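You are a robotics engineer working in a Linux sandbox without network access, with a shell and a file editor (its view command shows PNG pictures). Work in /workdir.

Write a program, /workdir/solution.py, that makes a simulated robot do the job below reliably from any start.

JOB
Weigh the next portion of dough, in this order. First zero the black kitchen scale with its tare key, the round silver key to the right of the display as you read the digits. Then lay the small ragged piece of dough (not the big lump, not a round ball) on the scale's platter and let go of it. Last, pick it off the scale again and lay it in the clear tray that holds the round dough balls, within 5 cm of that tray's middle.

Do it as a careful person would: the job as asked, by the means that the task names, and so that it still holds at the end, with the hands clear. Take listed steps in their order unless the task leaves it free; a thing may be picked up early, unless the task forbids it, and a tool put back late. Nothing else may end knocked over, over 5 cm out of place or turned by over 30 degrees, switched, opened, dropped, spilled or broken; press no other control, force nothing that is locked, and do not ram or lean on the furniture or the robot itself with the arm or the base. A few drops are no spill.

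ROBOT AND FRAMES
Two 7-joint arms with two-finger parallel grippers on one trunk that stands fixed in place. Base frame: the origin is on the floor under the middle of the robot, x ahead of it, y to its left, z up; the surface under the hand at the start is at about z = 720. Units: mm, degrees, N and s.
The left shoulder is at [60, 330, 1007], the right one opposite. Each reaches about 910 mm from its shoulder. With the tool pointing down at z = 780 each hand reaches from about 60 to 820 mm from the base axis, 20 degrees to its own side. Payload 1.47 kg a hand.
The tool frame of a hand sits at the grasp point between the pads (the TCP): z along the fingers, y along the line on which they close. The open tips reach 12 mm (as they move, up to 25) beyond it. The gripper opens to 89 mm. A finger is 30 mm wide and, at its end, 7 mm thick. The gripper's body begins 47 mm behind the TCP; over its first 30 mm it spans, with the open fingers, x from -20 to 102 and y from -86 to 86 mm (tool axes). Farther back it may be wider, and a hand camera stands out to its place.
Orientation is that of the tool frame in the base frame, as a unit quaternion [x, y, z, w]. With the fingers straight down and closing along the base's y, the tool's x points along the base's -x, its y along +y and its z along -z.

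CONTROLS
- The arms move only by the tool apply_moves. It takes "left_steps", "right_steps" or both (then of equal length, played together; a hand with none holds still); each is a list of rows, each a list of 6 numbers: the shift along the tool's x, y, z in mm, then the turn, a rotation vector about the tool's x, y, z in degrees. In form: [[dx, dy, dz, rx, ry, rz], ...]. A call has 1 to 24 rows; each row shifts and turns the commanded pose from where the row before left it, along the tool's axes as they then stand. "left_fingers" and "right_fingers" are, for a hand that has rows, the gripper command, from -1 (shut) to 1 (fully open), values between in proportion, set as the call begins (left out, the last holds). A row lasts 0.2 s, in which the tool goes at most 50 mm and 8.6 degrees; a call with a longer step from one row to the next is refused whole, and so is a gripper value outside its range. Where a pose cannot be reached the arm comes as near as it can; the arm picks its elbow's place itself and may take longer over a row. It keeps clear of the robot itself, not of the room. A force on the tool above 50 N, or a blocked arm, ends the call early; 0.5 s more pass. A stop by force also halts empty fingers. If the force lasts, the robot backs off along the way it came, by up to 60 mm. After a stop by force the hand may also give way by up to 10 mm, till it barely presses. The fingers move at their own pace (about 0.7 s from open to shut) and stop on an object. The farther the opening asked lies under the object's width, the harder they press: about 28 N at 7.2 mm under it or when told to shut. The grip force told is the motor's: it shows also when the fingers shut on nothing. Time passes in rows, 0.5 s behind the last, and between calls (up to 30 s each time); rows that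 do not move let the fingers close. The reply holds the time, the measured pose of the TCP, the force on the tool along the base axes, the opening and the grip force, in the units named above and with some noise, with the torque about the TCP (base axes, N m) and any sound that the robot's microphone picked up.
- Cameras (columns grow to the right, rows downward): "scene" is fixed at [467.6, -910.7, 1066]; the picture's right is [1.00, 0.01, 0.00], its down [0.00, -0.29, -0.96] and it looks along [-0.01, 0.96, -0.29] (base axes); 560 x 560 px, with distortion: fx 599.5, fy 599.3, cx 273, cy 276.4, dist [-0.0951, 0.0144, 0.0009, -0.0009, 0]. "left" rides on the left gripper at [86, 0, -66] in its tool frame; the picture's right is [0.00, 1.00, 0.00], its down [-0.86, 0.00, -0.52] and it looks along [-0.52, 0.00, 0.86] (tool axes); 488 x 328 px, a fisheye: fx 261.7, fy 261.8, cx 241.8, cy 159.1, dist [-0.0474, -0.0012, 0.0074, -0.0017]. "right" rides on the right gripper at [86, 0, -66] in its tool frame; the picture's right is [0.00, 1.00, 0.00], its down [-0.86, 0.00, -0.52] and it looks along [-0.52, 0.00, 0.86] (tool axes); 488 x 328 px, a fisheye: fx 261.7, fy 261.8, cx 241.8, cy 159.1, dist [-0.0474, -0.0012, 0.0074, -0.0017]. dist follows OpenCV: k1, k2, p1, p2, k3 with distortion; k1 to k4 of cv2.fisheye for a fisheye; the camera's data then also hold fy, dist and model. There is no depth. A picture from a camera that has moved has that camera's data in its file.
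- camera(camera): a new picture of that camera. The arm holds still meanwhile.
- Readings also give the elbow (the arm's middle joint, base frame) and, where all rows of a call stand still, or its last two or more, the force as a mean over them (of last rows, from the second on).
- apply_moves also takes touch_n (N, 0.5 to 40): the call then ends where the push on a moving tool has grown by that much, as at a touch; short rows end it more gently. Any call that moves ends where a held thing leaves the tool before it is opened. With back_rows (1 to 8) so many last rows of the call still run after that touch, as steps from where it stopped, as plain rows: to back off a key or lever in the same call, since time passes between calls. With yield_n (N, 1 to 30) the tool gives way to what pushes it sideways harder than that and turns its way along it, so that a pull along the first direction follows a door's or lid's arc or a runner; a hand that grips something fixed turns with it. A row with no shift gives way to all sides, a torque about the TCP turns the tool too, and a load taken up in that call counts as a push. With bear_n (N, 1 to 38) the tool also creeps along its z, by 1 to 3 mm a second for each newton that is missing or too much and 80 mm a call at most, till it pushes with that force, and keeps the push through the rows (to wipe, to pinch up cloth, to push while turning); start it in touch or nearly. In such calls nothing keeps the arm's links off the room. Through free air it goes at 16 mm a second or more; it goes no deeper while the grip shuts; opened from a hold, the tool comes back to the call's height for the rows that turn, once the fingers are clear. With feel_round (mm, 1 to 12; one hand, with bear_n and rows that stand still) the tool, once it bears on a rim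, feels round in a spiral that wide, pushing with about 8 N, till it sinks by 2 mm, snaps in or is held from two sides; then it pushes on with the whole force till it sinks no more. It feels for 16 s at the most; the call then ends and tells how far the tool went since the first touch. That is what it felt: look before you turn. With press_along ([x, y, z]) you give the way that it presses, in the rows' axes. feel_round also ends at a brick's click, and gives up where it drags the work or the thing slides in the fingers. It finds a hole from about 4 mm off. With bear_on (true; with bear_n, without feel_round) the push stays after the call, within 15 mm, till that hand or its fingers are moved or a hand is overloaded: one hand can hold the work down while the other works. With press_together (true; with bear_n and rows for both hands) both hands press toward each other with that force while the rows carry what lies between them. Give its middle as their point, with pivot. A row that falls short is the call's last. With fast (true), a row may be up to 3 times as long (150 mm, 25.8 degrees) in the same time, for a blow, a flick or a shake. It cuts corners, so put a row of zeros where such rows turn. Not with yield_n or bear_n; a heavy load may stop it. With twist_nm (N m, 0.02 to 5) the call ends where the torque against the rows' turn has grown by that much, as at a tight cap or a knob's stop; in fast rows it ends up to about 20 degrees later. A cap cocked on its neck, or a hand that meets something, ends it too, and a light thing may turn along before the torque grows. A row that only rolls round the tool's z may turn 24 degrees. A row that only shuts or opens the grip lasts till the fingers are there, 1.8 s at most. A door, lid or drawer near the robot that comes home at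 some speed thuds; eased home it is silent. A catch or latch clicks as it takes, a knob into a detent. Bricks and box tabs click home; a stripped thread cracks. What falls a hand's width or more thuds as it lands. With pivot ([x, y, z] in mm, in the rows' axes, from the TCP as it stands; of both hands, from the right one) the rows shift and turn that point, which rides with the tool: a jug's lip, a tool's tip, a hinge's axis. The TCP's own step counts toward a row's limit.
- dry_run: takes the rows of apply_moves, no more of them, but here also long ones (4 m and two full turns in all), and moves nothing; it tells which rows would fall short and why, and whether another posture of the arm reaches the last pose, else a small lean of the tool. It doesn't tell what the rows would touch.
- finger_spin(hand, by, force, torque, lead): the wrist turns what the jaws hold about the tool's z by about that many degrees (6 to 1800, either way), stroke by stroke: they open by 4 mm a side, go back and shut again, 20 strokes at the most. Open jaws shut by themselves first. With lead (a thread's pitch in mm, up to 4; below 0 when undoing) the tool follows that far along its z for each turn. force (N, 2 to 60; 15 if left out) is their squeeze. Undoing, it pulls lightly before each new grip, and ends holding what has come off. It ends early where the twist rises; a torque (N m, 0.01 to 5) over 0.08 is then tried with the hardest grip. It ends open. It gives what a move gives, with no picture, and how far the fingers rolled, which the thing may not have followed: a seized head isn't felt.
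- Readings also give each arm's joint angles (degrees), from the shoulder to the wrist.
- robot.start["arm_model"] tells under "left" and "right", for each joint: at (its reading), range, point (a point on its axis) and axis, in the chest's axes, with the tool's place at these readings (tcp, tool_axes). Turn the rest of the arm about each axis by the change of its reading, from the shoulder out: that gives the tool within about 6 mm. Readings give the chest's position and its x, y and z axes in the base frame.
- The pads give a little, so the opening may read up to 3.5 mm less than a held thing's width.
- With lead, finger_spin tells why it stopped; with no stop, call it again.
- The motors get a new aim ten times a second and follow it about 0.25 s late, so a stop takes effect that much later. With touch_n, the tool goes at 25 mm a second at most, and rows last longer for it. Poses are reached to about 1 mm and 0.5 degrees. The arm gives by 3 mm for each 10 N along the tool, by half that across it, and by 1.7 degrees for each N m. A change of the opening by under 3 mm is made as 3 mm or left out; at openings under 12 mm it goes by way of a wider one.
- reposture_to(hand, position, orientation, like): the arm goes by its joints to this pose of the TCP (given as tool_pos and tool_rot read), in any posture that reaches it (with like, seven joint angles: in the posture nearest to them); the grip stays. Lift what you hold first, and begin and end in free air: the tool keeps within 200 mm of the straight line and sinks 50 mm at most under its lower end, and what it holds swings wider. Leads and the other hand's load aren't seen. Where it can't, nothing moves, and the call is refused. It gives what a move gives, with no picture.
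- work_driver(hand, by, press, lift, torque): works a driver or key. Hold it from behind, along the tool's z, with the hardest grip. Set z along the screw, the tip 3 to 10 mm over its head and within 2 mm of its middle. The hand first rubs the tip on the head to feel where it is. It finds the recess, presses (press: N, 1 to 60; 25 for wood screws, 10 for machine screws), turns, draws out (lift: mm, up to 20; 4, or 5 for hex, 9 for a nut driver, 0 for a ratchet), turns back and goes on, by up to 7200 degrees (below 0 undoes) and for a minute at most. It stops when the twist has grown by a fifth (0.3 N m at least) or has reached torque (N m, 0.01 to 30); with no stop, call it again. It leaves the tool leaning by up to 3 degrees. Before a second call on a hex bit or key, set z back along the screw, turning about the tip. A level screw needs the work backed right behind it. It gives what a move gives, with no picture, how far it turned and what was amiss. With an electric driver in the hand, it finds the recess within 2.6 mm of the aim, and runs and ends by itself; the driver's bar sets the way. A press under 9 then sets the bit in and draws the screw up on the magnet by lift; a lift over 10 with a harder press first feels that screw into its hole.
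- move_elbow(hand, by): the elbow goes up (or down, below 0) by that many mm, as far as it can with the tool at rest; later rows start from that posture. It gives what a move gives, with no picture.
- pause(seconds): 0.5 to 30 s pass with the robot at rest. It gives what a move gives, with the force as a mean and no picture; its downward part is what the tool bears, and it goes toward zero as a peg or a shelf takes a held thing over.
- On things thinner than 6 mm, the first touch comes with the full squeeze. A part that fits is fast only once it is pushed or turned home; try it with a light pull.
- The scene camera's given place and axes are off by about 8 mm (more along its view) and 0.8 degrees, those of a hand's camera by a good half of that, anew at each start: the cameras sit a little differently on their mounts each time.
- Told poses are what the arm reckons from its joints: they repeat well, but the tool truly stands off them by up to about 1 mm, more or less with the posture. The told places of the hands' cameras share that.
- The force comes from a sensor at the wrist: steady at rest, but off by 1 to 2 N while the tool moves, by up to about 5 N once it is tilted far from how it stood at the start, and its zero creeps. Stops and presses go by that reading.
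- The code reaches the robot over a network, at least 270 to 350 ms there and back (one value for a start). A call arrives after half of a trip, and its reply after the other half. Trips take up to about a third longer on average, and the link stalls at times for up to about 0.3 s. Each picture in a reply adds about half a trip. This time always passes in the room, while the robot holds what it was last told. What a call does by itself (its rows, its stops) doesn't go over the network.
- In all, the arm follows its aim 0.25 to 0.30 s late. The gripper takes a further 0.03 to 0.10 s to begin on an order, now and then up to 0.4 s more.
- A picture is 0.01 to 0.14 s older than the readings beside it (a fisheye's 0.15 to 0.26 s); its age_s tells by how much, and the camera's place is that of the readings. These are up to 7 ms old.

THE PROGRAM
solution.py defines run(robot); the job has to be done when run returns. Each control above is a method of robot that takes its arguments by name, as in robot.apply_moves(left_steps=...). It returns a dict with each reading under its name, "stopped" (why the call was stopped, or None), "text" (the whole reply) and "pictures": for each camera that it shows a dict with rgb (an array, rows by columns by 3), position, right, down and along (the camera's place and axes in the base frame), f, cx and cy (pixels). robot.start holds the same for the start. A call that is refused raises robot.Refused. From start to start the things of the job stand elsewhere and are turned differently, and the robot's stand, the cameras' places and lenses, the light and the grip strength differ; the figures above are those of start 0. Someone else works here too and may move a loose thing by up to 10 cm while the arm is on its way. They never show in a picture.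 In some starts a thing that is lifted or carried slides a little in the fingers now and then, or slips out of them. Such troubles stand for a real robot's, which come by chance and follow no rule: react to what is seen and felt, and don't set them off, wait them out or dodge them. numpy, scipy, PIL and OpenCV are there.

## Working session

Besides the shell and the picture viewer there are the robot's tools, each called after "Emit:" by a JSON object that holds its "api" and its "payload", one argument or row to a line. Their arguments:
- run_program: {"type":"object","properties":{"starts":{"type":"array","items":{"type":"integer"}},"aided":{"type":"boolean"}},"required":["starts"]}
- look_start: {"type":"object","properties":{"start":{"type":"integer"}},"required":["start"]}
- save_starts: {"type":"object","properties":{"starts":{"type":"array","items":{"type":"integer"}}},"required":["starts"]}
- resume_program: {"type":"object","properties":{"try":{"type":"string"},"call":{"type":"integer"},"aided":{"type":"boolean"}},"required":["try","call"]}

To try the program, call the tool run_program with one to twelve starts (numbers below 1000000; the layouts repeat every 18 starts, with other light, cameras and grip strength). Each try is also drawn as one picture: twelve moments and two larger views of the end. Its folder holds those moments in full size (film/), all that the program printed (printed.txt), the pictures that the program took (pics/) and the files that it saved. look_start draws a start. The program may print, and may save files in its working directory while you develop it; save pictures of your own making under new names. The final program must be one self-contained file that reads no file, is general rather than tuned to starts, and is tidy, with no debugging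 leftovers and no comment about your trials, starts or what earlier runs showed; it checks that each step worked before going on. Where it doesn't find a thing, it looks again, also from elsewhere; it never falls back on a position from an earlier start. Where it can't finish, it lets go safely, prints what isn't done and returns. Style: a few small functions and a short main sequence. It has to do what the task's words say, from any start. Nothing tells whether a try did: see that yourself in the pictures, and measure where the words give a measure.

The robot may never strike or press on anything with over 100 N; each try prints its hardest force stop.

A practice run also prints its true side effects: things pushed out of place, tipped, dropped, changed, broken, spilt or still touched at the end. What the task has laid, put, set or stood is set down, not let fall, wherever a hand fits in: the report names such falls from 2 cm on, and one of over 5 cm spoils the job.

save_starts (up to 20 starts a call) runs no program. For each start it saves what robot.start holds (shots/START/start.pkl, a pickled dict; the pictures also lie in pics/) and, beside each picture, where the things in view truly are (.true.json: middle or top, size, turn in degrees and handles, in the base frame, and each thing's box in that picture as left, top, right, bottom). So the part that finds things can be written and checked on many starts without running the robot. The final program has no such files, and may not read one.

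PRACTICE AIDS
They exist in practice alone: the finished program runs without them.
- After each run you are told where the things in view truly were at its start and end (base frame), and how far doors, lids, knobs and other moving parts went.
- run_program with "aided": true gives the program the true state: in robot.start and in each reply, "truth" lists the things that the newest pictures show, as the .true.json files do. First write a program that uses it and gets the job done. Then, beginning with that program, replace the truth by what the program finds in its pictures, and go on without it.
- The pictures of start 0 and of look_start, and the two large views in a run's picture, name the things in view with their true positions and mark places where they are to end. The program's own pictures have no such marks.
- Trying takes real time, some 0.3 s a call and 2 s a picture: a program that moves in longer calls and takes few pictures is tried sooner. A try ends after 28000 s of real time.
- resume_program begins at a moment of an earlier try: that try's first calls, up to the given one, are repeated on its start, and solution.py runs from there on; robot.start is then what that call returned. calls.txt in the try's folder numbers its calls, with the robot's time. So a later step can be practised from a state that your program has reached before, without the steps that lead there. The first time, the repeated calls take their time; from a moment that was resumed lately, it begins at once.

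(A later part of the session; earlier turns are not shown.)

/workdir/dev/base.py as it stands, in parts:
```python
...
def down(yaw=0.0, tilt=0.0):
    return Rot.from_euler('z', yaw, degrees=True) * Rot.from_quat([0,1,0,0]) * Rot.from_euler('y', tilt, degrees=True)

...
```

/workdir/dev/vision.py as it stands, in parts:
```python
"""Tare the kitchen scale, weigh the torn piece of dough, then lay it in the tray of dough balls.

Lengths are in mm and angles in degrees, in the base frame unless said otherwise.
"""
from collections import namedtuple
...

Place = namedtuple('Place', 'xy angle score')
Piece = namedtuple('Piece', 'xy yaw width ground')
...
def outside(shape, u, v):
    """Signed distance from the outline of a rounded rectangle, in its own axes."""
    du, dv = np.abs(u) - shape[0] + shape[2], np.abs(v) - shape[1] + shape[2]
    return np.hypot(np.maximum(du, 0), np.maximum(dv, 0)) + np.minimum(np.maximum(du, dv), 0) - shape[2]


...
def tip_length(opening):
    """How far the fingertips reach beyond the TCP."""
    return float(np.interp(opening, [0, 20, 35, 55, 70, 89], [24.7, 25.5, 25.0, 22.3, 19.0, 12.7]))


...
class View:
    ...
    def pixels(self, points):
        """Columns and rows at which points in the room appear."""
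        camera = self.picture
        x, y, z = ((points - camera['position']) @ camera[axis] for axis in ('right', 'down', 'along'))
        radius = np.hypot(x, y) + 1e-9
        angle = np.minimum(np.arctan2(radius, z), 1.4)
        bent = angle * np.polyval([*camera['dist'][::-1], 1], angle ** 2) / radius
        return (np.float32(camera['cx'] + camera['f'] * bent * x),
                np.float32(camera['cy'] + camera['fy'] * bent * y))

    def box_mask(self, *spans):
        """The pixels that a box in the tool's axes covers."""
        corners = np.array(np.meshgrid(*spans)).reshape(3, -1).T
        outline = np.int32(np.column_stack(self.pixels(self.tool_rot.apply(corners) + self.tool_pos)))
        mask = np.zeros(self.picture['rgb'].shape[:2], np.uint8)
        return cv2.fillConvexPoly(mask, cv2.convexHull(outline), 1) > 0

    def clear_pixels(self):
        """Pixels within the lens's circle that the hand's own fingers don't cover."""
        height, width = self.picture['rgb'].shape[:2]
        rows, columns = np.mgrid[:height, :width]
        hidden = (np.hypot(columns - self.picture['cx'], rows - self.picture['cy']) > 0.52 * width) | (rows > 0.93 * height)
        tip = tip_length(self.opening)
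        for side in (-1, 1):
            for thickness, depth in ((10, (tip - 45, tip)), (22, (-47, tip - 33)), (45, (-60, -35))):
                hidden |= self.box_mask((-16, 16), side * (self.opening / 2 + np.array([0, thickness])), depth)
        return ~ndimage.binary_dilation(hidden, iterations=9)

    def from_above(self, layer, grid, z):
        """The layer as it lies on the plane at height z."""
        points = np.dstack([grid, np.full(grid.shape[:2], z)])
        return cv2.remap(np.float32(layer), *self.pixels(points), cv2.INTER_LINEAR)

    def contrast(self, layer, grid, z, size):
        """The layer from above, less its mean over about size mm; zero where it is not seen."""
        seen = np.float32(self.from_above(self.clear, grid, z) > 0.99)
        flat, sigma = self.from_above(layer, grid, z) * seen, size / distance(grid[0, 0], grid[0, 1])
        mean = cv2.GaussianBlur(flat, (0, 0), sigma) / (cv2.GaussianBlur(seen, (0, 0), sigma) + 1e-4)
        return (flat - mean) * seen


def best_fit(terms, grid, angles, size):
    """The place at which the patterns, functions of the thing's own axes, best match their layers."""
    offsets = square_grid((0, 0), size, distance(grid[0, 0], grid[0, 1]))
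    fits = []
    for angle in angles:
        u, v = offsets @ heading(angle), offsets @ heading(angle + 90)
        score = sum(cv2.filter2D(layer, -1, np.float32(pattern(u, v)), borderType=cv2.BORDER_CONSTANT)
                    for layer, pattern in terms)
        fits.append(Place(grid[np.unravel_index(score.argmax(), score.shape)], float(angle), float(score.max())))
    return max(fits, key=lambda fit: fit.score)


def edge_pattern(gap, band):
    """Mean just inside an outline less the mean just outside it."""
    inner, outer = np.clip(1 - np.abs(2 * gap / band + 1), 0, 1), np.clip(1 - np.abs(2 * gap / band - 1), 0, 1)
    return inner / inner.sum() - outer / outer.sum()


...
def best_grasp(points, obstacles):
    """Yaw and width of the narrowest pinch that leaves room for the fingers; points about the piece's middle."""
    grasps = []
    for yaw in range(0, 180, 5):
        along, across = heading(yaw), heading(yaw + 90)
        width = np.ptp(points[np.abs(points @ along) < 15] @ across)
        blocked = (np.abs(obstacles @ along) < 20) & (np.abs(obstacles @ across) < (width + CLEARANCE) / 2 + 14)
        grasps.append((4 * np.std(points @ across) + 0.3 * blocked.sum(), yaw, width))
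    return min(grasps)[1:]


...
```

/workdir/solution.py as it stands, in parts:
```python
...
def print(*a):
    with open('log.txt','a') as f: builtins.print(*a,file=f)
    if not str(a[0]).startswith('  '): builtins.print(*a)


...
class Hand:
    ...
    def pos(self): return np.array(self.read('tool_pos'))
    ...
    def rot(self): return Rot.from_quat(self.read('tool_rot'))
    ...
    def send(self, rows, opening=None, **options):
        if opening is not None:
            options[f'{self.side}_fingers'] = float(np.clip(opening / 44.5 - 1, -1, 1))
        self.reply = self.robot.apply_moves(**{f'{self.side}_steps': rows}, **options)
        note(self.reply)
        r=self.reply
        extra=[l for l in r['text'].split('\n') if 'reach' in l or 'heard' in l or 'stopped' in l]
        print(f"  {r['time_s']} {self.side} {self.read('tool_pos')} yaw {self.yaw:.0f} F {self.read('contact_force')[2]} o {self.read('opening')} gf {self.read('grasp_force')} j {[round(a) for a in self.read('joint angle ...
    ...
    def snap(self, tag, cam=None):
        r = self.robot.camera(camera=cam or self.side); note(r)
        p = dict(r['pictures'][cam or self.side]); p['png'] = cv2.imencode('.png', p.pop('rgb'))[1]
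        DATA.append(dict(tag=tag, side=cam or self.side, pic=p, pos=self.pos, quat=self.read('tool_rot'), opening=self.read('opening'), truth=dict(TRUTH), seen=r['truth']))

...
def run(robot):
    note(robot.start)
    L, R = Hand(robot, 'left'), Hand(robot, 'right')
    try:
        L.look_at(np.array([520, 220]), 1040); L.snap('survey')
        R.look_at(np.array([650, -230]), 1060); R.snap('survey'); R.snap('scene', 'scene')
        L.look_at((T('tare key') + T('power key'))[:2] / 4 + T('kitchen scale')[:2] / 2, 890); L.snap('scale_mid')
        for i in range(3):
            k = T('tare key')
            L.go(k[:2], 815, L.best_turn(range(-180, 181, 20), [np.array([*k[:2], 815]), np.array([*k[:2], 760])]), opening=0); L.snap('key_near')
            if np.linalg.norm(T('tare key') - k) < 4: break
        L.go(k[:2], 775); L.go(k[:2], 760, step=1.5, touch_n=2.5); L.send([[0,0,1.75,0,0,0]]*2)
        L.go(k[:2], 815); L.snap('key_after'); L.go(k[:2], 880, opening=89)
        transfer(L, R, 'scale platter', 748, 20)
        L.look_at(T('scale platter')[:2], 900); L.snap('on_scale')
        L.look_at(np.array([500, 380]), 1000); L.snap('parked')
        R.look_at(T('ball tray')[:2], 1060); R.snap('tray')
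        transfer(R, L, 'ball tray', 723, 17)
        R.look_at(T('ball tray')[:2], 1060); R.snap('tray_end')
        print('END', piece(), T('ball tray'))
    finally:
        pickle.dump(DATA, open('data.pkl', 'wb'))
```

```bash
cd /workdir; cat > dev/final.py <<'E'
"""Tare the kitchen scale, weigh the torn piece of dough, then lay it in the tray of dough balls.

Lengths are in mm and angles in degrees, in the base frame unless said otherwise.
"""
from collections import namedtuple

import cv2
import numpy as np
from scipy import ndimage
from scipy.spatial.transform import Rotation

TABLE_Z = 720.0
KEY_Z, PLATTER_Z = TABLE_Z + 22, TABLE_Z + 28
TRAY_FLOOR_Z, TRAY_RIM_Z = TABLE_Z + 3, TABLE_Z + 15

# Shapes in their own axes. The scale's first axis points up the digits, its second to their left.
SCALE_SHAPE, TRAY_SHAPE = (107, 79, 50), (177, 142, 15)  # half length, half width, corner radius
TARE_KEY, POWER_KEY, PLATTER = (-74, -47), (-74, 47), (30, 0)
BALL_PITCH, PIECE_HEIGHT = 30, 18

SHOULDER, ARM_LENGTH, HAND_LENGTH = (60, 330, 1007), 705, 272
WORK_POSTURE, WRIST_LIMIT = [0, 0, 0, 110, 0, 70, -150], 150
PARKING = (400, 430)
LOOKOUTS = [(600, 0), (620, -280), (560, 280), (760, -120), (420, -150), (420, 150), (740, 300), (560, -450)]

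SURVEY_Z = TABLE_Z + 320
CARRY_Z = TABLE_Z + 70  # just clear of the platter, so that a slip is only a short fall
HOVER_HEIGHT, GRASP_HEIGHT = 78, 27  # of the TCP over a surface
CLEARANCE, SQUEEZE = 32, 8.5  # opening over and under the piece's width as it looks
TOLERANCE = 30  # from the middle of the platter or the tray
TRIES = 6

Place = namedtuple('Place', 'xy angle score')
Thing = namedtuple('Thing', 'xy z angle width', defaults=[0])  # z: the surface that the hand works at


class Unfinished(Exception):
    """A step of the job could not be done."""


# ---------------------------------------------------------------- geometry

def heading(angle):
    return np.array([np.cos(np.radians(angle)), np.sin(np.radians(angle))])


def bearing(vector):
    return float(np.degrees(np.arctan2(vector[1], vector[0])))


def distance(a, b):
    return float(np.hypot(a[0] - b[0], a[1] - b[1]))


def rotation(vector):
    return Rotation.from_rotvec(vector, degrees=True)


def outside(shape, u, v):
    """Signed distance from the outline of a rounded rectangle, in its own axes."""
    du, dv = np.abs(u) - shape[0] + shape[2], np.abs(v) - shape[1] + shape[2]
    return np.hypot(np.maximum(du, 0), np.maximum(dv, 0)) + np.minimum(np.maximum(du, dv), 0) - shape[2]


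def square_grid(centre, half, cell):
    steps = np.arange(-(half // cell), half // cell + 1) * float(cell)
    return np.dstack(np.meshgrid(steps, steps, indexing='ij')) + centre


def tip_length(opening):
    """How far the fingertips reach beyond the TCP."""
    return float(np.interp(opening, [0, 20, 35, 55, 70, 89], [24.7, 25.5, 25.0, 22.3, 19.0, 12.7]))


# ---------------------------------------------------------------- seeing

class View:
    """A hand camera's picture as layers that depend little on the lighting.

    light: log brightness. blue: log blue over red, high on the scale and the tray's rim.
    Both are near zero on the wood. dough: the bright pixels that are greener than the wood.
    """

    def __init__(self, picture, tool_pos, tool_rot, opening):
        self.picture, self.tool_pos, self.tool_rot, self.opening = picture, tool_pos, tool_rot, opening
        rgb = cv2.GaussianBlur(picture['rgb'].astype(np.float32), (0, 0), 1.2)
        rgb += 0.012 * np.maximum(rgb - 205, 0) ** 2  # cameras compress their highlights
        red, green, blue = np.log(rgb + 8).transpose(2, 0, 1)
        self.clear = self.clear_pixels()
        lit = self.clear & (green > np.percentile(green[self.clear], 80) - 0.6)
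        self.light = green - np.median(green[lit])
        self.blue = blue - red - np.percentile((blue - red)[lit], 10)
        excess = 1.58 * green - red - 0.58 * blue
        excess += 0.03 * np.minimum(self.light, 0.5) - np.median(excess[lit])
        self.dough = (excess > 0.042) & (self.blue < 0.28) & (self.light > -1.3)

    def pixels(self, points):
        """Columns and rows at which points in the room appear."""
        camera = self.picture
        x, y, z = ((points - camera['position']) @ camera[axis] for axis in ('right', 'down', 'along'))
        radius = np.hypot(x, y) + 1e-9
        angle = np.minimum(np.arctan2(radius, z), 1.4)
        bent = angle * np.polyval([*camera['dist'][::-1], 1], angle ** 2) / radius
        return (np.float32(camera['cx'] + camera['f'] * bent * x),
                np.float32(camera['cy'] + camera['fy'] * bent * y))

    def box_mask(self, *spans):
        """The pixels that a box in the tool's axes covers."""
        corners = np.array(np.meshgrid(*spans)).reshape(3, -1).T
        outline = np.int32(np.column_stack(self.pixels(self.tool_rot.apply(corners) + self.tool_pos)))
        mask = np.zeros(self.picture['rgb'].shape[:2], np.uint8)
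        return cv2.fillConvexPoly(mask, cv2.convexHull(outline), 1) > 0

    def clear_pixels(self):
        """Pixels within the lens's circle that the hand's own fingers don't cover."""
        height, width = self.picture['rgb'].shape[:2]
        rows, columns = np.mgrid[:height, :width]
        hidden = np.hypot(columns - self.picture['cx'], rows - self.picture['cy']) > 0.52 * width
        hidden |= rows > 0.93 * height
        tip = tip_length(self.opening)
        for side in (-1, 1):
            for thickness, depth in ((10, (tip - 45, tip)), (22, (-47, tip - 33)), (45, (-60, -35))):
                hidden |= self.box_mask((-16, 16), side * (self.opening / 2 + np.array([0, thickness])), depth)
        return ~ndimage.binary_dilation(hidden, iterations=9)

    def from_above(self, layer, grid, z):
        """The layer as it lies on the plane at height z."""
        points = np.dstack([grid, np.full(grid.shape[:2], z)])
        return cv2.remap(np.float32(layer), *self.pixels(points), cv2.INTER_LINEAR)

    def contrast(self, layer, grid, z, size):
        """The layer from above, less its mean over about size mm; zero where it is not seen."""
        seen = np.float32(self.from_above(self.clear, grid, z) > 0.99)
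        flat = self.from_above(layer, grid, z) * seen
        return (flat - blur(flat, grid, size) / (blur(seen, grid, size) + 1e-4)) * seen

    def dough_between_fingers(self):
        half, tip = self.opening / 2 + 5, tip_length(self.opening)
        return self.dough[self.box_mask((-12, 8), (-half, half), (tip - 14, tip - 6))].mean() > 0.06


def blur(layer, grid, size):
    return cv2.GaussianBlur(layer, (0, 0), size / distance(grid[0, 0], grid[0, 1]))


def best_fit(terms, grid, angles, size):
    """The place at which the patterns, functions of the thing's own axes, best match their layers."""
    offsets = square_grid((0, 0), size, distance(grid[0, 0], grid[0, 1]))
    fits = []
    for angle in angles:
        u, v = offsets @ heading(angle), offsets @ heading(angle + 90)
        score = sum(cv2.filter2D(layer, -1, np.float32(pattern(u, v)), borderType=cv2.BORDER_CONSTANT)
                    for layer, pattern in terms)
        fits.append(Place(grid[np.unravel_index(score.argmax(), score.shape)], float(angle), float(score.max())))
    return max(fits, key=lambda fit: fit.score)


def edge_pattern(gap, band):
    """Mean just inside an outline less the mean just outside it."""
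    inner, outer = (np.clip(1 - np.abs(2 * gap / band + side), 0, 1) for side in (1, -1))
    return inner / inner.sum() - outer / outer.sum()


def find_on_scale(view, near, offset, z):
    """A point of the scale, which is a dark rounded slab with two bright round keys at one end."""
    def outline(u, v):
        return edge_pattern(outside(SCALE_SHAPE, u, v), 14)

    def keys(u, v):
        return edge_pattern(np.minimum(*(np.hypot(u - a, v - b) for a, b in (TARE_KEY, POWER_KEY))) - 9, 7)

    def fit(grid, angles):
        dark = view.contrast(np.clip(4 * view.blue - view.light / 2, 0.5, 1.5), grid, KEY_Z, 15)
        light = np.tanh(view.contrast(view.light, grid, KEY_Z, 5) / 0.15)
        return best_fit([(dark, outline), (0.3 * light, keys)], grid, angles, 135)

    rough = fit(square_grid(near, 400, 3), range(0, 360, 4))
    xy, angle, score = fit(square_grid(rough.xy, 140, 1), rough.angle + np.arange(-4, 4.1))
    if score < 0.53:
        return None
    return Thing(xy + offset[0] * heading(angle) + offset[1] * heading(angle + 90), z, angle)


def find_balls(view, grid):
    """A map that is 1 at the middle of each small round bulge of dough that has others beside it."""
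    cell, z = distance(grid[0, 0], grid[0, 1]), TRAY_FLOOR_Z + BALL_PITCH / 2
    dough = view.from_above(view.dough, grid, z)
    lump = ndimage.binary_dilation(blur(dough, grid, 45) > 0.7, iterations=int(120 / cell))
    bulge = blur(view.contrast(view.light, grid, z, 9), grid, 5)
    peaks = (bulge > 0.02) & (bulge == ndimage.maximum_filter(bulge, int(0.8 * BALL_PITCH / cell)))
    peaks &= (blur(dough, grid, 8) > 0.4) & ~lump
    gaps = np.linalg.norm(grid[peaks][:, None] - grid[peaks], axis=2)
    balls = np.zeros(peaks.shape, np.float32)
    balls[peaks] = (np.abs(gaps - BALL_PITCH) < 7).sum(1) >= 2
    return balls


def find_tray(view, near):
    """The middle of a bluish rectangular rim around the dough balls."""
    def outline(u, v):
        return edge_pattern(outside(TRAY_SHAPE, u, v), 14)

    def inside(u, v):
        return outside(TRAY_SHAPE, u, v) < -5

    grid = square_grid(near, 450, 3)
    rim, balls = view.contrast(np.clip(view.blue, 0, 0.35), grid, TRAY_RIM_Z, 15), find_balls(view, grid)
    if balls.sum() < 5:
        return None
    tray = best_fit([(rim, outline), (0.1 * balls / balls.sum(), inside)], grid, range(0, 180, 2), 240)
    return Thing(tray.xy, TRAY_FLOOR_Z, tray.angle) if tray.score > 0.14 else None


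def best_grasp(points, obstacles):
    """Yaw and width of the narrowest pinch that leaves room for the fingers; points about the piece's middle."""
    grasps = []
    for yaw in range(0, 180, 5):
        along, across = heading(yaw), heading(yaw + 90)
        width = np.ptp(points[np.abs(points @ along) < 15] @ across)
        blocked = (np.abs(obstacles @ along) < 20) & (np.abs(obstacles @ across) < (width + CLEARANCE) / 2 + 14)
        grasps.append((4 * np.std(points @ across) + 0.3 * blocked.sum(), yaw, width))
    return min(grasps)[1:]


def find_piece(view, near):
    """The small lone blob of dough nearest to where it is expected, on the table, the tray or the platter."""
    cell, pieces = 1.25, []
    grid = square_grid(near, 350, cell)
    for ground, blues in ((TABLE_Z, (-1, 0.15)), (TRAY_FLOOR_Z, (0.15, 0.35)), (PLATTER_Z, (0.35, 1))):
        dough, blue, clear = (view.from_above(layer, grid, ground + PIECE_HEIGHT / 2)
                              for layer in (view.dough, view.blue, view.clear))
        dough = blur(dough, grid, 1.5) > 0.5
        labels, _ = ndimage.label(ndimage.binary_fill_holes(dough))
        areas = np.bincount(labels.ravel()) * cell ** 2
        for label in np.flatnonzero((areas > 400) & (areas < 2000)):
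            gap = cv2.distanceTransform(np.uint8(labels != label), cv2.DIST_L2, 3) * cell
            points, ring = grid[gap == 0], (gap > 4) & (gap < 12)
            xy, around = points.mean(0), np.median(blue[ring])
            lone = clear[gap < 3].min() > 0.5 and dough[ring].mean() < 0.15
            if lone and blues[0] <= around < blues[1] and np.linalg.norm(points - xy, axis=1).max() < 42:
                obstacles = grid[(gap > 4) & (gap < 60) & (dough | (blue > around + 0.15)) & (clear > 0.5)]
                pieces.append(Thing(xy, ground, *best_grasp(points - xy, obstacles - xy)))
    return min(pieces, key=lambda piece: distance(piece.xy, near), default=None)


FINDERS = {
    'tare key': lambda view, near: find_on_scale(view, near, TARE_KEY, KEY_Z),
    'platter': lambda view, near: find_on_scale(view, near, PLATTER, PLATTER_Z),
    'tray': find_tray,
    'piece': find_piece,
}


# ---------------------------------------------------------------- moving

class Hand:
    """One arm, worked with the fingers pointing down. Its yaw is the way that its camera faces."""

    def __init__(self, robot, side):
        self.robot, self.side, self.sign = robot, side, 1 if side == 'left' else -1
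        self.shoulder, self.parking = (np.array([x, self.sign * y]) for x, y in (SHOULDER[:2], PARKING))
        self.note(robot.start)

    def note(self, reply):
        self.pos = np.array(reply[f'{self.side}_tool_pos'])
        self.rot = Rotation.from_quat(reply[f'{self.side}_tool_rot'])
        self.xy, self.yaw = self.pos[:2], bearing(self.rot.apply([-1, 0, 0]))
        self.opening, self.wrist = reply[f'{self.side}_opening'], reply[f'{self.side}_joint angles'][6]
        self.stopped, self.heard = reply.get('stopped') or '', reply.get('heard') or ''

    def orientation(self, xy, z, yaw):
        """Fingers down, leaning outward where the arm would not reach otherwise."""
        reach = np.sqrt(ARM_LENGTH ** 2 - (z + HAND_LENGTH - SHOULDER[2]) ** 2)
        lean = np.clip(np.degrees((distance(xy, self.shoulder) - reach) / HAND_LENGTH), 0, 25)
        axis = heading(bearing(xy - self.shoulder) - 90)
        return rotation([*lean * axis, 0]) * rotation([0, 0, yaw]) * rotation([0, 180, 0])

    def turn_for(self, xy, yaw, symmetry=360):
        """The turn that brings the hand at xy as near to that yaw as the wrist allows."""
        turns = np.arange(-360, 361)
        swing = bearing(xy - self.shoulder) - bearing(self.xy - self.shoulder)
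        strained = np.abs(self.wrist + self.sign * (turns - swing)) > WRIST_LIMIT
        miss = np.abs((self.yaw + turns - yaw + symmetry / 2) % symmetry - symmetry / 2)
        return turns[np.argmin(miss + 0.03 * np.abs(turns) + 1000 * strained)]

    def rows(self, xy, z, turn, step):
        """Steps in the tool's own axes that lead straight there."""
        shift, roll = np.array([*xy, z]) - self.pos, np.array([0, 0, -turn])
        tilt = (self.orientation(xy, z, self.yaw + turn) * (self.rot * rotation(roll)).inv()).as_rotvec(degrees=True)
        count = int(max(np.linalg.norm(shift) / step, (abs(turn) + np.linalg.norm(tilt)) / 8)) + 1
        shares = np.linspace(0, 1, count + 1)[:, None]
        poses = rotation(shares * tilt) * self.rot * rotation(shares * roll)
        into_tool = poses[:-1].inv()
        return np.hstack([into_tool.apply(shift / count), (into_tool * poses[1:]).as_rotvec(degrees=True)]).tolist()

    def send(self, rows, opening=None, **options):
        if opening is not None:
            options[f'{self.side}_fingers'] = float(np.clip(opening / 44.5 - 1, -1, 1))
        self.note(self.robot.apply_moves(**{f'{self.side}_steps': rows}, **options))

    def go(self, xy, z, turn=0, step=40, **options):
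        rows = self.rows(xy, z, turn, step)
        for first in range(0, len(rows), 24):
            self.send(rows[first:first + 24], **options)
            if self.stopped:
                break

    def grip(self, opening):
        self.send([[0.0] * 6], opening)

    def look(self):
        return View(self.robot.camera(camera=self.side)['pictures'][self.side], self.pos, self.rot, self.opening)

    def look_down_at(self, xy):
        turn = self.turn_for(xy, bearing(xy - self.shoulder))
        self.go(xy - 90 * heading(self.yaw + turn), SURVEY_Z, turn, opening=89)
        return self.look()

    def park(self):
        if distance(self.xy, self.parking) > 30:
            self.go(self.parking, SURVEY_Z, self.turn_for(self.parking, self.yaw))

    def get_ready(self):
        """Park in a posture that leaves the arm its full reach."""
        self.go(self.xy, SURVEY_Z)
        orientation = self.orientation(self.parking, SURVEY_Z, self.sign * 55).as_quat().tolist()
        try:
            self.note(self.robot.reposture_to(hand=self.side, position=[*map(float, self.parking), SURVEY_Z],
                                              orientation=orientation, like=WORK_POSTURE))
        except self.robot.Refused:
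            self.park()

    def set_down(self, z):
        """Lower what is held until it rests; a touch well above the height z is felt for once more."""
        for _ in range(2):
            self.go(self.xy, TABLE_Z + 20, step=3, touch_n=2)
            if self.pos[2] < z + GRASP_HEIGHT + 10 or 'force' not in self.stopped:
                break

    def let_go(self):
        self.grip(self.opening + 30)
        self.go(self.xy, PLATTER_Z + HOVER_HEIGHT, step=15)


class Workplace:
    """Both hands, and where each thing was last seen."""

    def __init__(self, robot):
        self.hands, self.last_seen = [Hand(robot, 'left'), Hand(robot, 'right')], {}

    def hand_for(self, *points):
        """The hand that best reaches all the points; the other gets out of its way."""
        hand, other = sorted(self.hands, key=lambda hand: max(distance(hand.shoulder, xy) for xy in points))
        other.park()
        return hand

    def locate(self, name):
        """See a thing from right above it, first where it last was, then from other lookouts."""
        for spot in ([self.last_seen[name]] if name in self.last_seen else []) + list(np.array(LOOKOUTS)):
            for _ in range(3):
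                thing = FINDERS[name](self.hand_for(spot).look_down_at(spot), spot)
                if not thing or min(distance(hand.shoulder, thing.xy) for hand in self.hands) > 870:
                    break
                if distance(thing.xy, spot) < 40:
                    self.last_seen[name] = thing.xy
                    return thing
                spot = thing.xy
        raise Unfinished(f'the {name} was not found')


# ---------------------------------------------------------------- the job

def close_in(hand, name, thing, opening, symmetry):
    """Hover over a thing until a look from there shows it right below; None if it is gone."""
    for _ in range(3):
        hand.go(thing.xy, thing.z + HOVER_HEIGHT, hand.turn_for(thing.xy, thing.angle, symmetry), opening=opening)
        thing = FINDERS[name](hand.look(), thing.xy)
        if not thing or distance(thing.xy, hand.xy) < 20:
            return thing
    return None


def press(hand, key, force):
    """Press a key with the shut fingertips and draw back at once; tells whether it clicked."""
    level = key.z + tip_length(0)
    hand.go(key.xy, level + 9)
    hand.send(hand.rows(key.xy, level - 10, 0, 1.5) + [[0, 0, -15, 0, 0, 0]] * 2, touch_n=force, back_rows=2)
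    return 'click' in hand.heard


def tare(place):
    for attempt in range(TRIES):
        key = place.locate('tare key')
        hand = place.hand_for(key.xy)
        key = close_in(hand, 'tare key', key, opening=0, symmetry=360)
        if key and press(hand, key, force=7 + 3 * attempt):
            place.last_seen['platter'] = key.xy
            return
    raise Unfinished('the tare key did not click')


def pick(hand, piece, feel):
    """Pinch the piece lightly and lift it; tells whether it came up. With feel, touch what it lies on first."""
    piece = close_in(hand, 'piece', piece, opening=piece.width + CLEARANCE, symmetry=180)
    if not piece:
        return False
    hand.go(piece.xy, piece.z + 55, hand.turn_for(piece.xy, piece.angle, 180), opening=piece.width + CLEARANCE)
    hand.go(piece.xy, TABLE_Z + 15 if feel else piece.z + GRASP_HEIGHT, step=3, touch_n=3)
    if hand.stopped:
        hand.go(hand.xy, hand.pos[2] + GRASP_HEIGHT - tip_length(hand.opening))
    if not hand.look().dough_between_fingers():
        return False
    hand.grip(max(piece.width - SQUEEZE, 12))
    hand.go(hand.xy, CARRY_Z, step=10)
    return not hand.stopped and hand.look().dough_between_fingers()


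def carry(hand, name, goal):
    """Bring the piece over the goal, following it if it has been moved; tells whether the piece is still held."""
    for _ in range(2):
        hand.go(goal.xy, CARRY_Z, hand.turn_for(goal.xy, hand.yaw), step=20)
        view = hand.look()
        if hand.stopped or not view.dough_between_fingers():
            return False
        goal = FINDERS[name](view, goal.xy)
        if not goal or not 20 < distance(goal.xy, hand.xy) < 130:
            break
    return True


def transfer(place, name):
    """Lay the piece in the middle of the platter or the tray, anew until it is seen lying there."""
    for attempt in range(TRIES + 1):
        goal, piece = place.locate(name), place.locate('piece')
        if distance(piece.xy, goal.xy) < TOLERANCE:
            return
        if attempt < TRIES:
            hand = place.hand_for(piece.xy, goal.xy)
            if pick(hand, piece, feel=attempt > 0) and carry(hand, name, goal):
                hand.set_down(goal.z)
            hand.let_go()
            place.last_seen['piece'] = hand.xy
    raise Unfinished(f'the piece did not get to the middle of the {name}')


def withdraw(place):
    """Set down whatever a hand may still hold and get the hands clear."""
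    for hand in place.hands:
        if hand.pos[2] < PLATTER_Z + HOVER_HEIGHT - 10:
            if hand.look().dough_between_fingers():
                hand.set_down(TABLE_Z)
            hand.let_go()


def run(robot):
    place = Workplace(robot)
    to_do = ['tare the scale', 'lay the piece on the platter', 'lay the piece in the tray']
    try:
        for hand in place.hands:
            hand.get_ready()
        tare(place)
        to_do.pop(0)
        transfer(place, 'platter')
        to_do.pop(0)
        transfer(place, 'tray')
        print('Done: the scale was tared, and the piece was weighed and lies in the tray.')
    except (Unfinished, robot.Refused) as reason:
        print(f'Not done: {"; ".join(to_do)} ({reason}).')
        withdraw(place)
E
cat > dev/shim.py <<'E'


# ---- development logging ----
import pickle as _pk
_LOG, _DATA, _T = [], [], [0]
def _log(*a): _LOG.append(f'{_T[0]:6.1f} ' + ' '.join(str(x) for x in a))
_note = Hand.note
def _note2(self, reply):
    _note(self, reply); _T[0] = reply['time_s']
    extra = [l[:110] for l in reply.get('text', '').split('\n') if 'reach' in l]
    _log(self.side[0], self.pos, f'yaw {self.yaw:.0f} o {self.opening} Fz', reply[self.side + '_contact_force'][2], 'j', [round(a) for a in reply[self.side + '_joint angles']], self.heard, self.stopped[:90], *extra)
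Hand.note = _note2
_look = Hand.look
def _look2(self):
    v = _look(self); p = dict(v.picture); p['png'] = cv2.imencode('.png', p.pop('rgb'))[1]
    _DATA.append(dict(tag='', side=self.side, pic=p, pos=self.pos, quat=self.rot.as_quat(), opening=self.opening, truth={}, t=_T[0]))
    return v
Hand.look = _look2
_bf = best_fit; _S = [None]
def best_fit(*a):
    r = _bf(*a); _S[0] = round(r.score, 3); return r
def _wrap(name, f):
    def g(view, near):
        _S[0] = None; t = f(view, near); _DATA[-1].update(tag=name, near=near, found=tuple(t) if t else None)
        _log(f'  SEE #{len(_DATA)-1} {name} near', np.round(near), '->', t and (np.round(t.xy), t.z, round(t.angle), round(float(t.width), 1)), 'score', _S[0])
        return t
    return g
for _n in FINDERS: FINDERS[_n] = _wrap(_n, FINDERS[_n])
_dbf = View.dough_between_fingers
def _dbf2(self):
    half, tip = self.opening / 2 + 5, tip_length(self.opening)
    _log(f'  BETWEEN #{len(_DATA)-1}', round(float(self.dough[self.box_mask((-12, 8), (-half, half), (tip - 14, tip - 6))].mean()), 2))
    return _dbf(self)
View.dough_between_fingers = _dbf2
_run = run
def run(robot):
    try: _run(robot)
    finally:
        open('log.txt', 'w').write('\n'.join(_LOG) + '\n'); _pk.dump(_DATA, open('data2.pkl', 'wb'))
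E
cat dev/final.py dev/shim.py > solution.py; python3 -c "import solution"; wc -l dev/final.py; awk 'length>120' dev/final.py
```

```text
469 dev/final.py
```

Emit:
{"api": "run_program", "payload": {
  "starts": [0,6,17]
}}

```text
start 0: the program ran to its end; ended at 170 s after 73 calls; force stops 0; side effects: none; picture: runs/012_start0/film.png
truly, at the start (base frame, mm): tare key middle [377.0, 103.0, 741.0], slid to -0.0 (shut 0.0, open 2.0); torn dough piece middle [449.0, 322.0, 727.0]; scale platter top [481.0, 150.0, 748.0], turned -90.0 degrees; free part of the ball tray top [520.0, -226.0, 723.0], turned 79.0 degrees; ball tray middle [554.0, -233.0, 728.0], turned 79.0 degrees; dough lump middle [746.0, 405.0, 746.0]; power key middle [377.0, 197.0, 741.0], slid to -0.0 (shut 0.0, open 2.0); dough ball middle [689.0, -168.0, 735.0]; dough ball middle [693.0, -138.0, 735.0]; dough ball middle [685.0, -198.0, 735.0]; kitchen scale middle [451.0, 150.0, 734.0], turned -90.0 degrees; dough tray middle [753.0, 374.0, 728.0], turned 88.0 degrees; dough ball middle [680.0, -228.0, 735.0]; dough ball middle [675.0, -257.0, 735.0]; dough ball middle [722.0, -176.0, 735.0]; dough ball middle [728.0, -147.0, 735.0]
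truly, at the end (base frame, mm): tare key middle [377.0, 103.0, 741.0], slid to -0.0 (shut 0.0, open 2.0); torn dough piece middle [553.0, -240.0, 733.0]; scale platter top [481.0, 150.0, 748.0], turned -90.0 degrees; free part of the ball tray top [520.0, -226.0, 723.0], turned 79.0 degrees; ball tray middle [554.0, -233.0, 728.0], turned 79.0 degrees; dough ball middle [664.0, -315.0, 735.0]; dough ball middle [658.0, -345.0, 735.0]; dough ball middle [670.0, -286.0, 735.0]; dough ball middle [652.0, -374.0, 735.0]; dough ball middle [675.0, -257.0, 735.0]; dough ball middle [680.0, -228.0, 735.0]; dough ball middle [694.0, -323.0, 735.0]; dough ball middle [688.0, -352.0, 735.0]; dough ball middle [700.0, -294.0, 735.0]; dough ball middle [682.0, -381.0, 735.0]; power key middle [377.0, 197.0, 741.0], slid to -0.0 (shut 0.0, open 2.0)
truly, parts that move: tare key slides from 0 (shut) to 2 (open) mm: -0 at the start, -0 to -0 on the way, -0 at the end; power key slides from 0 (shut) to 2 (open) mm: -0 at the start, -0 to -0 on the way, -0 at the end
Done: the scale was tared, and the piece was weighed and lies in the tray.

start 6: the program ran to its end; ended at 180 s after 74 calls; force stops 0; side effects: none; picture: runs/012_start6/film.png
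truly, at the start (base frame, mm): tare key middle [377.0, 103.0, 741.0], slid to -0.0 (shut 0.0, open 2.0); torn dough piece middle [449.0, 322.0, 727.0]; scale platter top [481.0, 150.0, 748.0], turned -90.0 degrees; free part of the ball tray top [602.0, -150.0, 723.0], turned -87.0 degrees; dough ball middle [440.0, -100.0, 735.0]; dough ball middle [438.0, -70.0, 735.0]; dough ball middle [442.0, -130.0, 735.0]; dough ball middle [409.0, -100.0, 735.0]; dough ball middle [408.0, -71.0, 735.0]; dough ball middle [436.0, -40.0, 735.0]; dough ball middle [411.0, -130.0, 735.0]; dough ball middle [444.0, -160.0, 735.0]; dough ball middle [406.0, -41.0, 735.0]; dough ball middle [413.0, -160.0, 735.0]; dough ball middle [446.0, -189.0, 735.0]; dough ball middle [415.0, -190.0, 734.0]
truly, at the end (base frame, mm): tare key middle [377.0, 103.0, 741.0], slid to -0.0 (shut 0.0, open 2.0); torn dough piece middle [553.0, -155.0, 731.0]; scale platter top [481.0, 150.0, 748.0], turned -90.0 degrees; free part of the ball tray top [602.0, -150.0, 723.0], turned -87.0 degrees; dough ball middle [446.0, -189.0, 735.0]; dough ball middle [444.0, -160.0, 735.0]; dough ball middle [449.0, -219.0, 735.0]; dough ball middle [415.0, -190.0, 734.0]; dough ball middle [453.0, -249.0, 735.0]; dough ball middle [416.0, -219.0, 734.0]; dough ball middle [413.0, -160.0, 735.0]; dough ball middle [442.0, -130.0, 735.0]; dough ball middle [418.0, -250.0, 735.0]; dough ball middle [411.0, -130.0, 735.0]; dough ball middle [456.0, -279.0, 735.0]; dough ball middle [440.0, -100.0, 735.0]
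truly, parts that move: tare key slides from 0 (shut) to 2 (open) mm: -0 at the start, -0 to -0 on the way, -0 at the end; power key slides from 0 (shut) to 2 (open) mm: -0 at the start, -0 to -0 on the way, -0 at the end
Done: the scale was tared, and the piece was weighed and lies in the tray.

start 17: the program ran to its end; ended at 159 s after 74 calls; force stops 0; side effects: none; picture: runs/012_start17/film.png
truly, at the start (base frame, mm): tare key middle [377.0, 103.0, 741.0], slid to -0.0 (shut 0.0, open 2.0); torn dough piece middle [449.0, 322.0, 727.0]; scale platter top [481.0, 150.0, 748.0], turned -90.0 degrees; free part of the ball tray top [798.0, -175.0, 723.0], turned -19.0 degrees; power key middle [377.0, 197.0, 741.0], slid to -0.0 (shut 0.0, open 2.0); kitchen scale middle [451.0, 150.0, 734.0], turned -90.0 degrees; dough ball middle [633.0, -286.0, 735.0]; dough ball middle [622.0, -314.0, 735.0]; dough lump middle [746.0, 405.0, 746.0]; dough ball middle [661.0, -296.0, 735.0]; dough tray middle [753.0, 374.0, 728.0], turned 88.0 degrees; dough ball middle [650.0, -324.0, 735.0]; dough ball middle [689.0, -306.0, 735.0]; dough ball middle [678.0, -334.0, 735.0]; dough ball middle [717.0, -315.0, 735.0]
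truly, at the end (base frame, mm): tare key middle [377.0, 103.0, 741.0], slid to -0.0 (shut 0.0, open 2.0); torn dough piece middle [785.0, -209.0, 733.0]; scale platter top [481.0, 150.0, 748.0], turned -90.0 degrees; free part of the ball tray top [798.0, -175.0, 723.0], turned -19.0 degrees; dough ball middle [661.0, -296.0, 735.0]; dough ball middle [633.0, -286.0, 735.0]; dough ball middle [689.0, -306.0, 735.0]; ball tray middle [786.0, -208.0, 728.0], turned -19.0 degrees; dough ball middle [717.0, -315.0, 735.0]; dough ball middle [650.0, -324.0, 735.0]; dough ball middle [746.0, -325.0, 735.0]; dough ball middle [622.0, -314.0, 735.0]; dough ball middle [678.0, -334.0, 735.0]; dough ball middle [706.0, -344.0, 735.0]; dough ball middle [774.0, -334.0, 735.0]; dough ball middle [734.0, -354.0, 735.0]
truly, parts that move: tare key slides from 0 (shut) to 2 (open) mm: -0 at the start, -0 to -0 on the way, -0 at the end; power key slides from 0 (shut) to 2 (open) mm: -0 at the start, -0 to -0 on the way, -0 at the end
Done: the scale was tared, and the piece was weighed and lies in the tray.
```

```bash
cd /workdir; cut -c1-200 runs/012_start0/log.txt; ls runs/012_start0 runs/012_start0/film
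```

```text
   0.0 l [525.3 373.5 926.9] yaw 0 o 88.8 Fz 0.0 j [-40, 43, 61, 84, 142, -75, 24]  
   0.0 r [ 507.8 -130.1  967.3] yaw -0 o 88.8 Fz 0.0 j [7, 4, 17, 112, -1, 64, -155]  
   1.3 l [ 525.5  373.7 1040.4] yaw 0 o 88.8 Fz -0.5 j [-35, 42, 63, 65, 144, -92, 19]  
   6.4 l [ 399.4  430.5 1040.5] yaw 55 o 88.8 Fz 0.1 j [-11, -24, -4, 129, -2, 76, -140]  
   7.7 r [ 507.5 -130.1 1039.8] yaw 0 o 88.8 Fz -0.1 j [7, 2, 17, 102, -1, 76, -155]  
  10.0 r [ 401.1 -428.9 1040. ] yaw -55 o 88.8 Fz 0.3 j [-12, -24, -3, 128, -2, 76, -140]  
  13.9 l [ 510.5    5.3 1039.3] yaw -3 o 88.8 Fz 0.3 j [18, 16, 22, 85, -6, 79, -143]  
  13.9   SEE #0 tare key near [600   0] -> None score 0.4
  21.6 l [ 450.1  235.8 1039.1] yaw -175 o 88.8 Fz 0.1 j [2, -15, 10, 121, 2, 74, 16]  
  26.4 l [ 400.2  428.5 1039. ] yaw -18 o 88.8 Fz 0.2 j [-32, -25, 13, 129, 6, 76, 140]  
  29.3 r [ 536.5 -245.4 1041.1] yaw -24 o 88.8 Fz 0.3 j [2, 1, 8, 104, 0, 75, -146]  
  29.3   SEE #1 tare key near [ 620 -280] -> None score 0.274
  33.4 r [ 401.5 -429.  1038.9] yaw -46 o 88.8 Fz 0.5 j [-9, -24, -6, 128, -2, 76, -148]  
  35.8 l [ 482.3  327.4 1040.3] yaw -31 o 88.8 Fz 0.2 j [-25, -12, 23, 117, 5, 75, 145]  
  35.8   SEE #2 tare key near [560 280] -> (array([371., 106.]), 742.0, 0, 0.0) score 0.714
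  39.8 l [ 329.4  184.8 1039.7] yaw -62 o 88.8 Fz -0.3 j [-8, -39, 27, 135, 16, 82, 129]  
  39.8   SEE #3 tare key near [371. 106.] -> (array([375., 110.]), 742.0, 0, 0.0) score 1.041
  46.6 l [359.8 134.5 893.3] yaw 108 o 0.0 Fz 0.2 j [29, -16, 4, 146, 1, 50, -40]  
  50.1 l [374.9 109.4 820.5] yaw 13 o 0.0 Fz 0.1 j [37, -1, -2, 146, 0, 36, -132]  
  50.1   SEE #4 tare key near [375. 110.] -> (array([374., 102.]), 742.0, 1, 0.0) score 0.603
  52.7 l [374.6 102.6 775.4] yaw 13 o 0.0 Fz 0.3 j [37, 7, -1, 146, 0, 27, -132]  
  56.7 l [373.2 101.6 795.1] yaw 13 o 0.0 Fz 0.0 j [37, 4, -1, 146, 0, 31, -131] click 
  58.9 l [ 283.8  111.1 1040.1] yaw -5 o 88.8 Fz 0.0 j [42, -33, 2, 135, 1, 78, -142]  
  58.9   SEE #5 platter near [374. 102.] -> (array([474., 150.]), 748.0, 0, 0.0) score 0.791
  62.4 l [ 384.1  136.7 1039.9] yaw 8 o 88.8 Fz 0.1 j [36, -20, -4, 124, -2, 75, -140]  
  62.4   SEE #6 platter near [474. 150.] -> (array([474., 149.]), 748.0, 0, 0.0) score 1.072
  65.7 l [ 509.9    3.5 1039.7] yaw -2 o 88.8 Fz -0.1 j [38, 16, -2, 85, 1, 79, -147]  
  65.7   SEE #7 piece near [600   0] -> (array([440., 323.]), 720.0, 115, 33.5) score None
  69.1 l [ 361.2  278.3 1039.4] yaw 30 o 88.8 Fz 0.1 j [26, -36, -12, 136, -7, 79, -133]  
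  69.1   SEE #8 piece near [440. 323.] -> (array([442., 317.]), 720.0, 120, 34.6) score None
  73.2 l [443.4 317.5 798.6] yaw 120 o 66.9 Fz 0.0 j [11, 2, -9, 146, 1, 32, -59]  
  73.2   SEE #9 piece near [442. 317.] -> (array([452., 318.]), 720.0, 120, 31.0) score None
  76.3 l [451.6 317.4 775.1] yaw 120 o 62.7 Fz 0.0 j [10, 7, -8, 146, 3, 27, -60]  
  79.1 l [451.8 317.6 747.1] yaw 120 o 62.7 Fz 0.0 j [10, 13, -8, 145, 4, 22, -61]  
  79.1   BETWEEN #10 0.33
  81.4 l [452.2 317.6 746.8] yaw 120 o 22.7 Fz -0.1 j [10, 13, -7, 145, 4, 23, -61]  
  83.3 l [451.9 318.  789.9] yaw 120 o 22.7 Fz -0.3 j [10, 5, -8, 145, 1, 30, -59]  
  83.3   BETWEEN #11 0.66
  86.6 l [473.1 148.  789.9] yaw 120 o 22.7 Fz -0.1 j [23, 14, 1, 132, -1, 34, -36]  
  86.6   BETWEEN #12 0.7
  86.6   SEE #12 platter near [474. 149.] -> (array([484., 145.]), 748.0, 0, 0.0) score 0.614
  90.2 l [473.3 147.9 773.2] yaw 120 o 14.1 Fz 1.1 j [23, 16, 1, 133, -1, 31, -36]  stopped in row 8 (left hand): the force on the tool changed by as much as was asked; the c
  91.7 l [473.2 148.  773.1] yaw 120 o 44.5 Fz 0.2 j [23, 16, 1, 133, -1, 31, -36]  
  93.5 l [473.8 148.2 826.3] yaw 120 o 44.5 Fz -0.1 j [22, 9, 1, 132, 0, 39, -36]  
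  97.4 l [ 384.5  138.9 1040.4] yaw 7 o 88.8 Fz 0.3 j [31, -20, 0, 125, 0, 75, -143]  
  97.4   SEE #13 platter near [474. 149.] -> (array([474., 149.]), 748.0, 0, 0.0) score 1.087
  99.7 l [ 384.6  137.4 1040.4] yaw 7 o 88.8 Fz -0.1 j [31, -20, 0, 124, 0, 75, -142]  
  99.7   SEE #14 piece near [474. 148.] -> (array([462., 152.]), 748.0, 125, 30.6) score None
 102.5 l [5.0960e+02 1.0000e+00 1.0394e+03] yaw -1 o 88.8 Fz 0.0 j [33, 16, 3, 86, -1, 79, -144]  
 102.5   SEE #15 tray near [600   0] -> (array([ 549., -231.]), 723.0, 168, 0.0) score 0.165
 109.6 l [ 449.   235.  1039.9] yaw -172 o 88.8 Fz 0.1 j [22, -15, -7, 121, -2, 75, 23]  
 114.5 l [ 399.8  430.7 1040.1] yaw -15 o 88.8 Fz -0.1 j [-13, -24, -3, 128, -1, 76, 149]  
 117.3 r [ 462.9 -206.1 1040. ] yaw -17 o 88.8 Fz 0.0 j [7, -11, 9, 117, 2, 74, -147]  
 117.3   SEE #16 tray near [ 549. -231.] -> (array([ 549., -237.]), 723.0, 168, 0.0) score 0.234
 121.4 r [ 400.5 -428.4 1040.2] yaw -48 o 88.8 Fz 0.3 j [-9, -25, -6, 129, -3, 76, -146]  
 124.2 l [ 411.3  226.8 1039.1] yaw -55 o 88.8 Fz -0.1 j [3, -22, 12, 127, 5, 75, 137]  
 124.2   SEE #17 piece near [462. 152.] -> (array([466., 159.]), 748.0, 125, 27.9) score None
 127.8 l [ 400.7  428.3 1041.2] yaw -55 o 88.8 Fz 0.1 j [-6, -25, -8, 128, -4, 76, 112]  
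 132.6 r [467.8 157.4 827. ] yaw -55 o 60.0 Fz 0.3 j [32, 43, 25, 82, -19, 59, -64]  
 132.6   SEE #18 piece near [466. 159.] -> (array([464., 151.]), 748.0, 125, 24.4) score None
 135.7 r [463.7 150.6 802.5] yaw -55 o 56.0 Fz 0.5 j [32, 44, 24, 85, -20, 55, -63]  
 138.6 r [463.6 150.6 775.3] yaw -55 o 56.0 Fz 0.6 j [32, 46, 23, 86, -21, 52, -62]  
 138.6   BETWEEN #19 0.3
 140.7 r [463.7 151.1 775.4] yaw -55 o 14.4 Fz 1.5 j [32, 46, 23, 86, -21, 52, -62]  
 141.9 r [463.2 150.8 789.8] yaw -55 o 14.1 Fz -0.1 j [32, 45, 24, 86, -21, 54, -63]  
 141.9   BETWEEN #20 0.53
 147.3 r [ 550.6 -237.5  789.2] yaw -55 o 14.1 Fz -0.2 j [-11, 23, 22, 121, -13, 38, -105]  
 147.3   BETWEEN #21 0.47
 147.3   SEE #21 tray near [ 549. -237.] -> (array([ 546., -234.]), 723.0, 168, 0.0) score 0.145
 152.5 r [ 550.9 -236.6  751.3] yaw -55 o 14.1 Fz 0.7 j [-9, 28, 20, 122, -17, 33, -102]  stopped in row 15 (right hand): the force on the tool changed by as much as was asked; the
 154.0 r [ 551.  -236.6  751.3] yaw -55 o 44.0 Fz 0.3 j [-9, 28, 20, 122, -17, 33, -102]  
 155.8 r [ 550.3 -237.1  825.4] yaw -55 o 44.0 Fz 0.1 j [-12, 18, 24, 121, -11, 43, -106]  
 158.0 r [ 461.  -218.6 1040.3] yaw -12 o 88.8 Fz 0.0 j [-13, -14, 26, 118, 6, 75, -157]  
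 158.0   SEE #22 tray near [ 549. -237.] -> (array([ 549., -237.]), 723.0, 168, 0.0) score 0.243
 164.9 r [ 471.9 -261.1 1040.6] yaw 161 o 88.8 Fz 0.0 j [-39, -17, 43, 117, 12, 76, 18]  
 169.0 r [ 478.3 -288.7 1040.7] yaw 36 o 88.8 Fz 0.4 j [-67, -26, 60, 116, 23, 80, 130]  
 169.0   SEE #23 piece near [ 550. -237.] -> (array([ 554., -247.]), 723.0, 125, 24.1) score None
runs/012_start0:
calls.txt
data2.pkl
film
film.png
log.txt
pics
printed.txt
solution.py

runs/012_start0/film:
00_0s.png
01_14s.png
02_29s.png
03_47s.png
04_59s.png
05_73s.png
06_92s.png
07_103s.png
08_117s.png
09_133s.png
10_153s.png
11_170s.png
```

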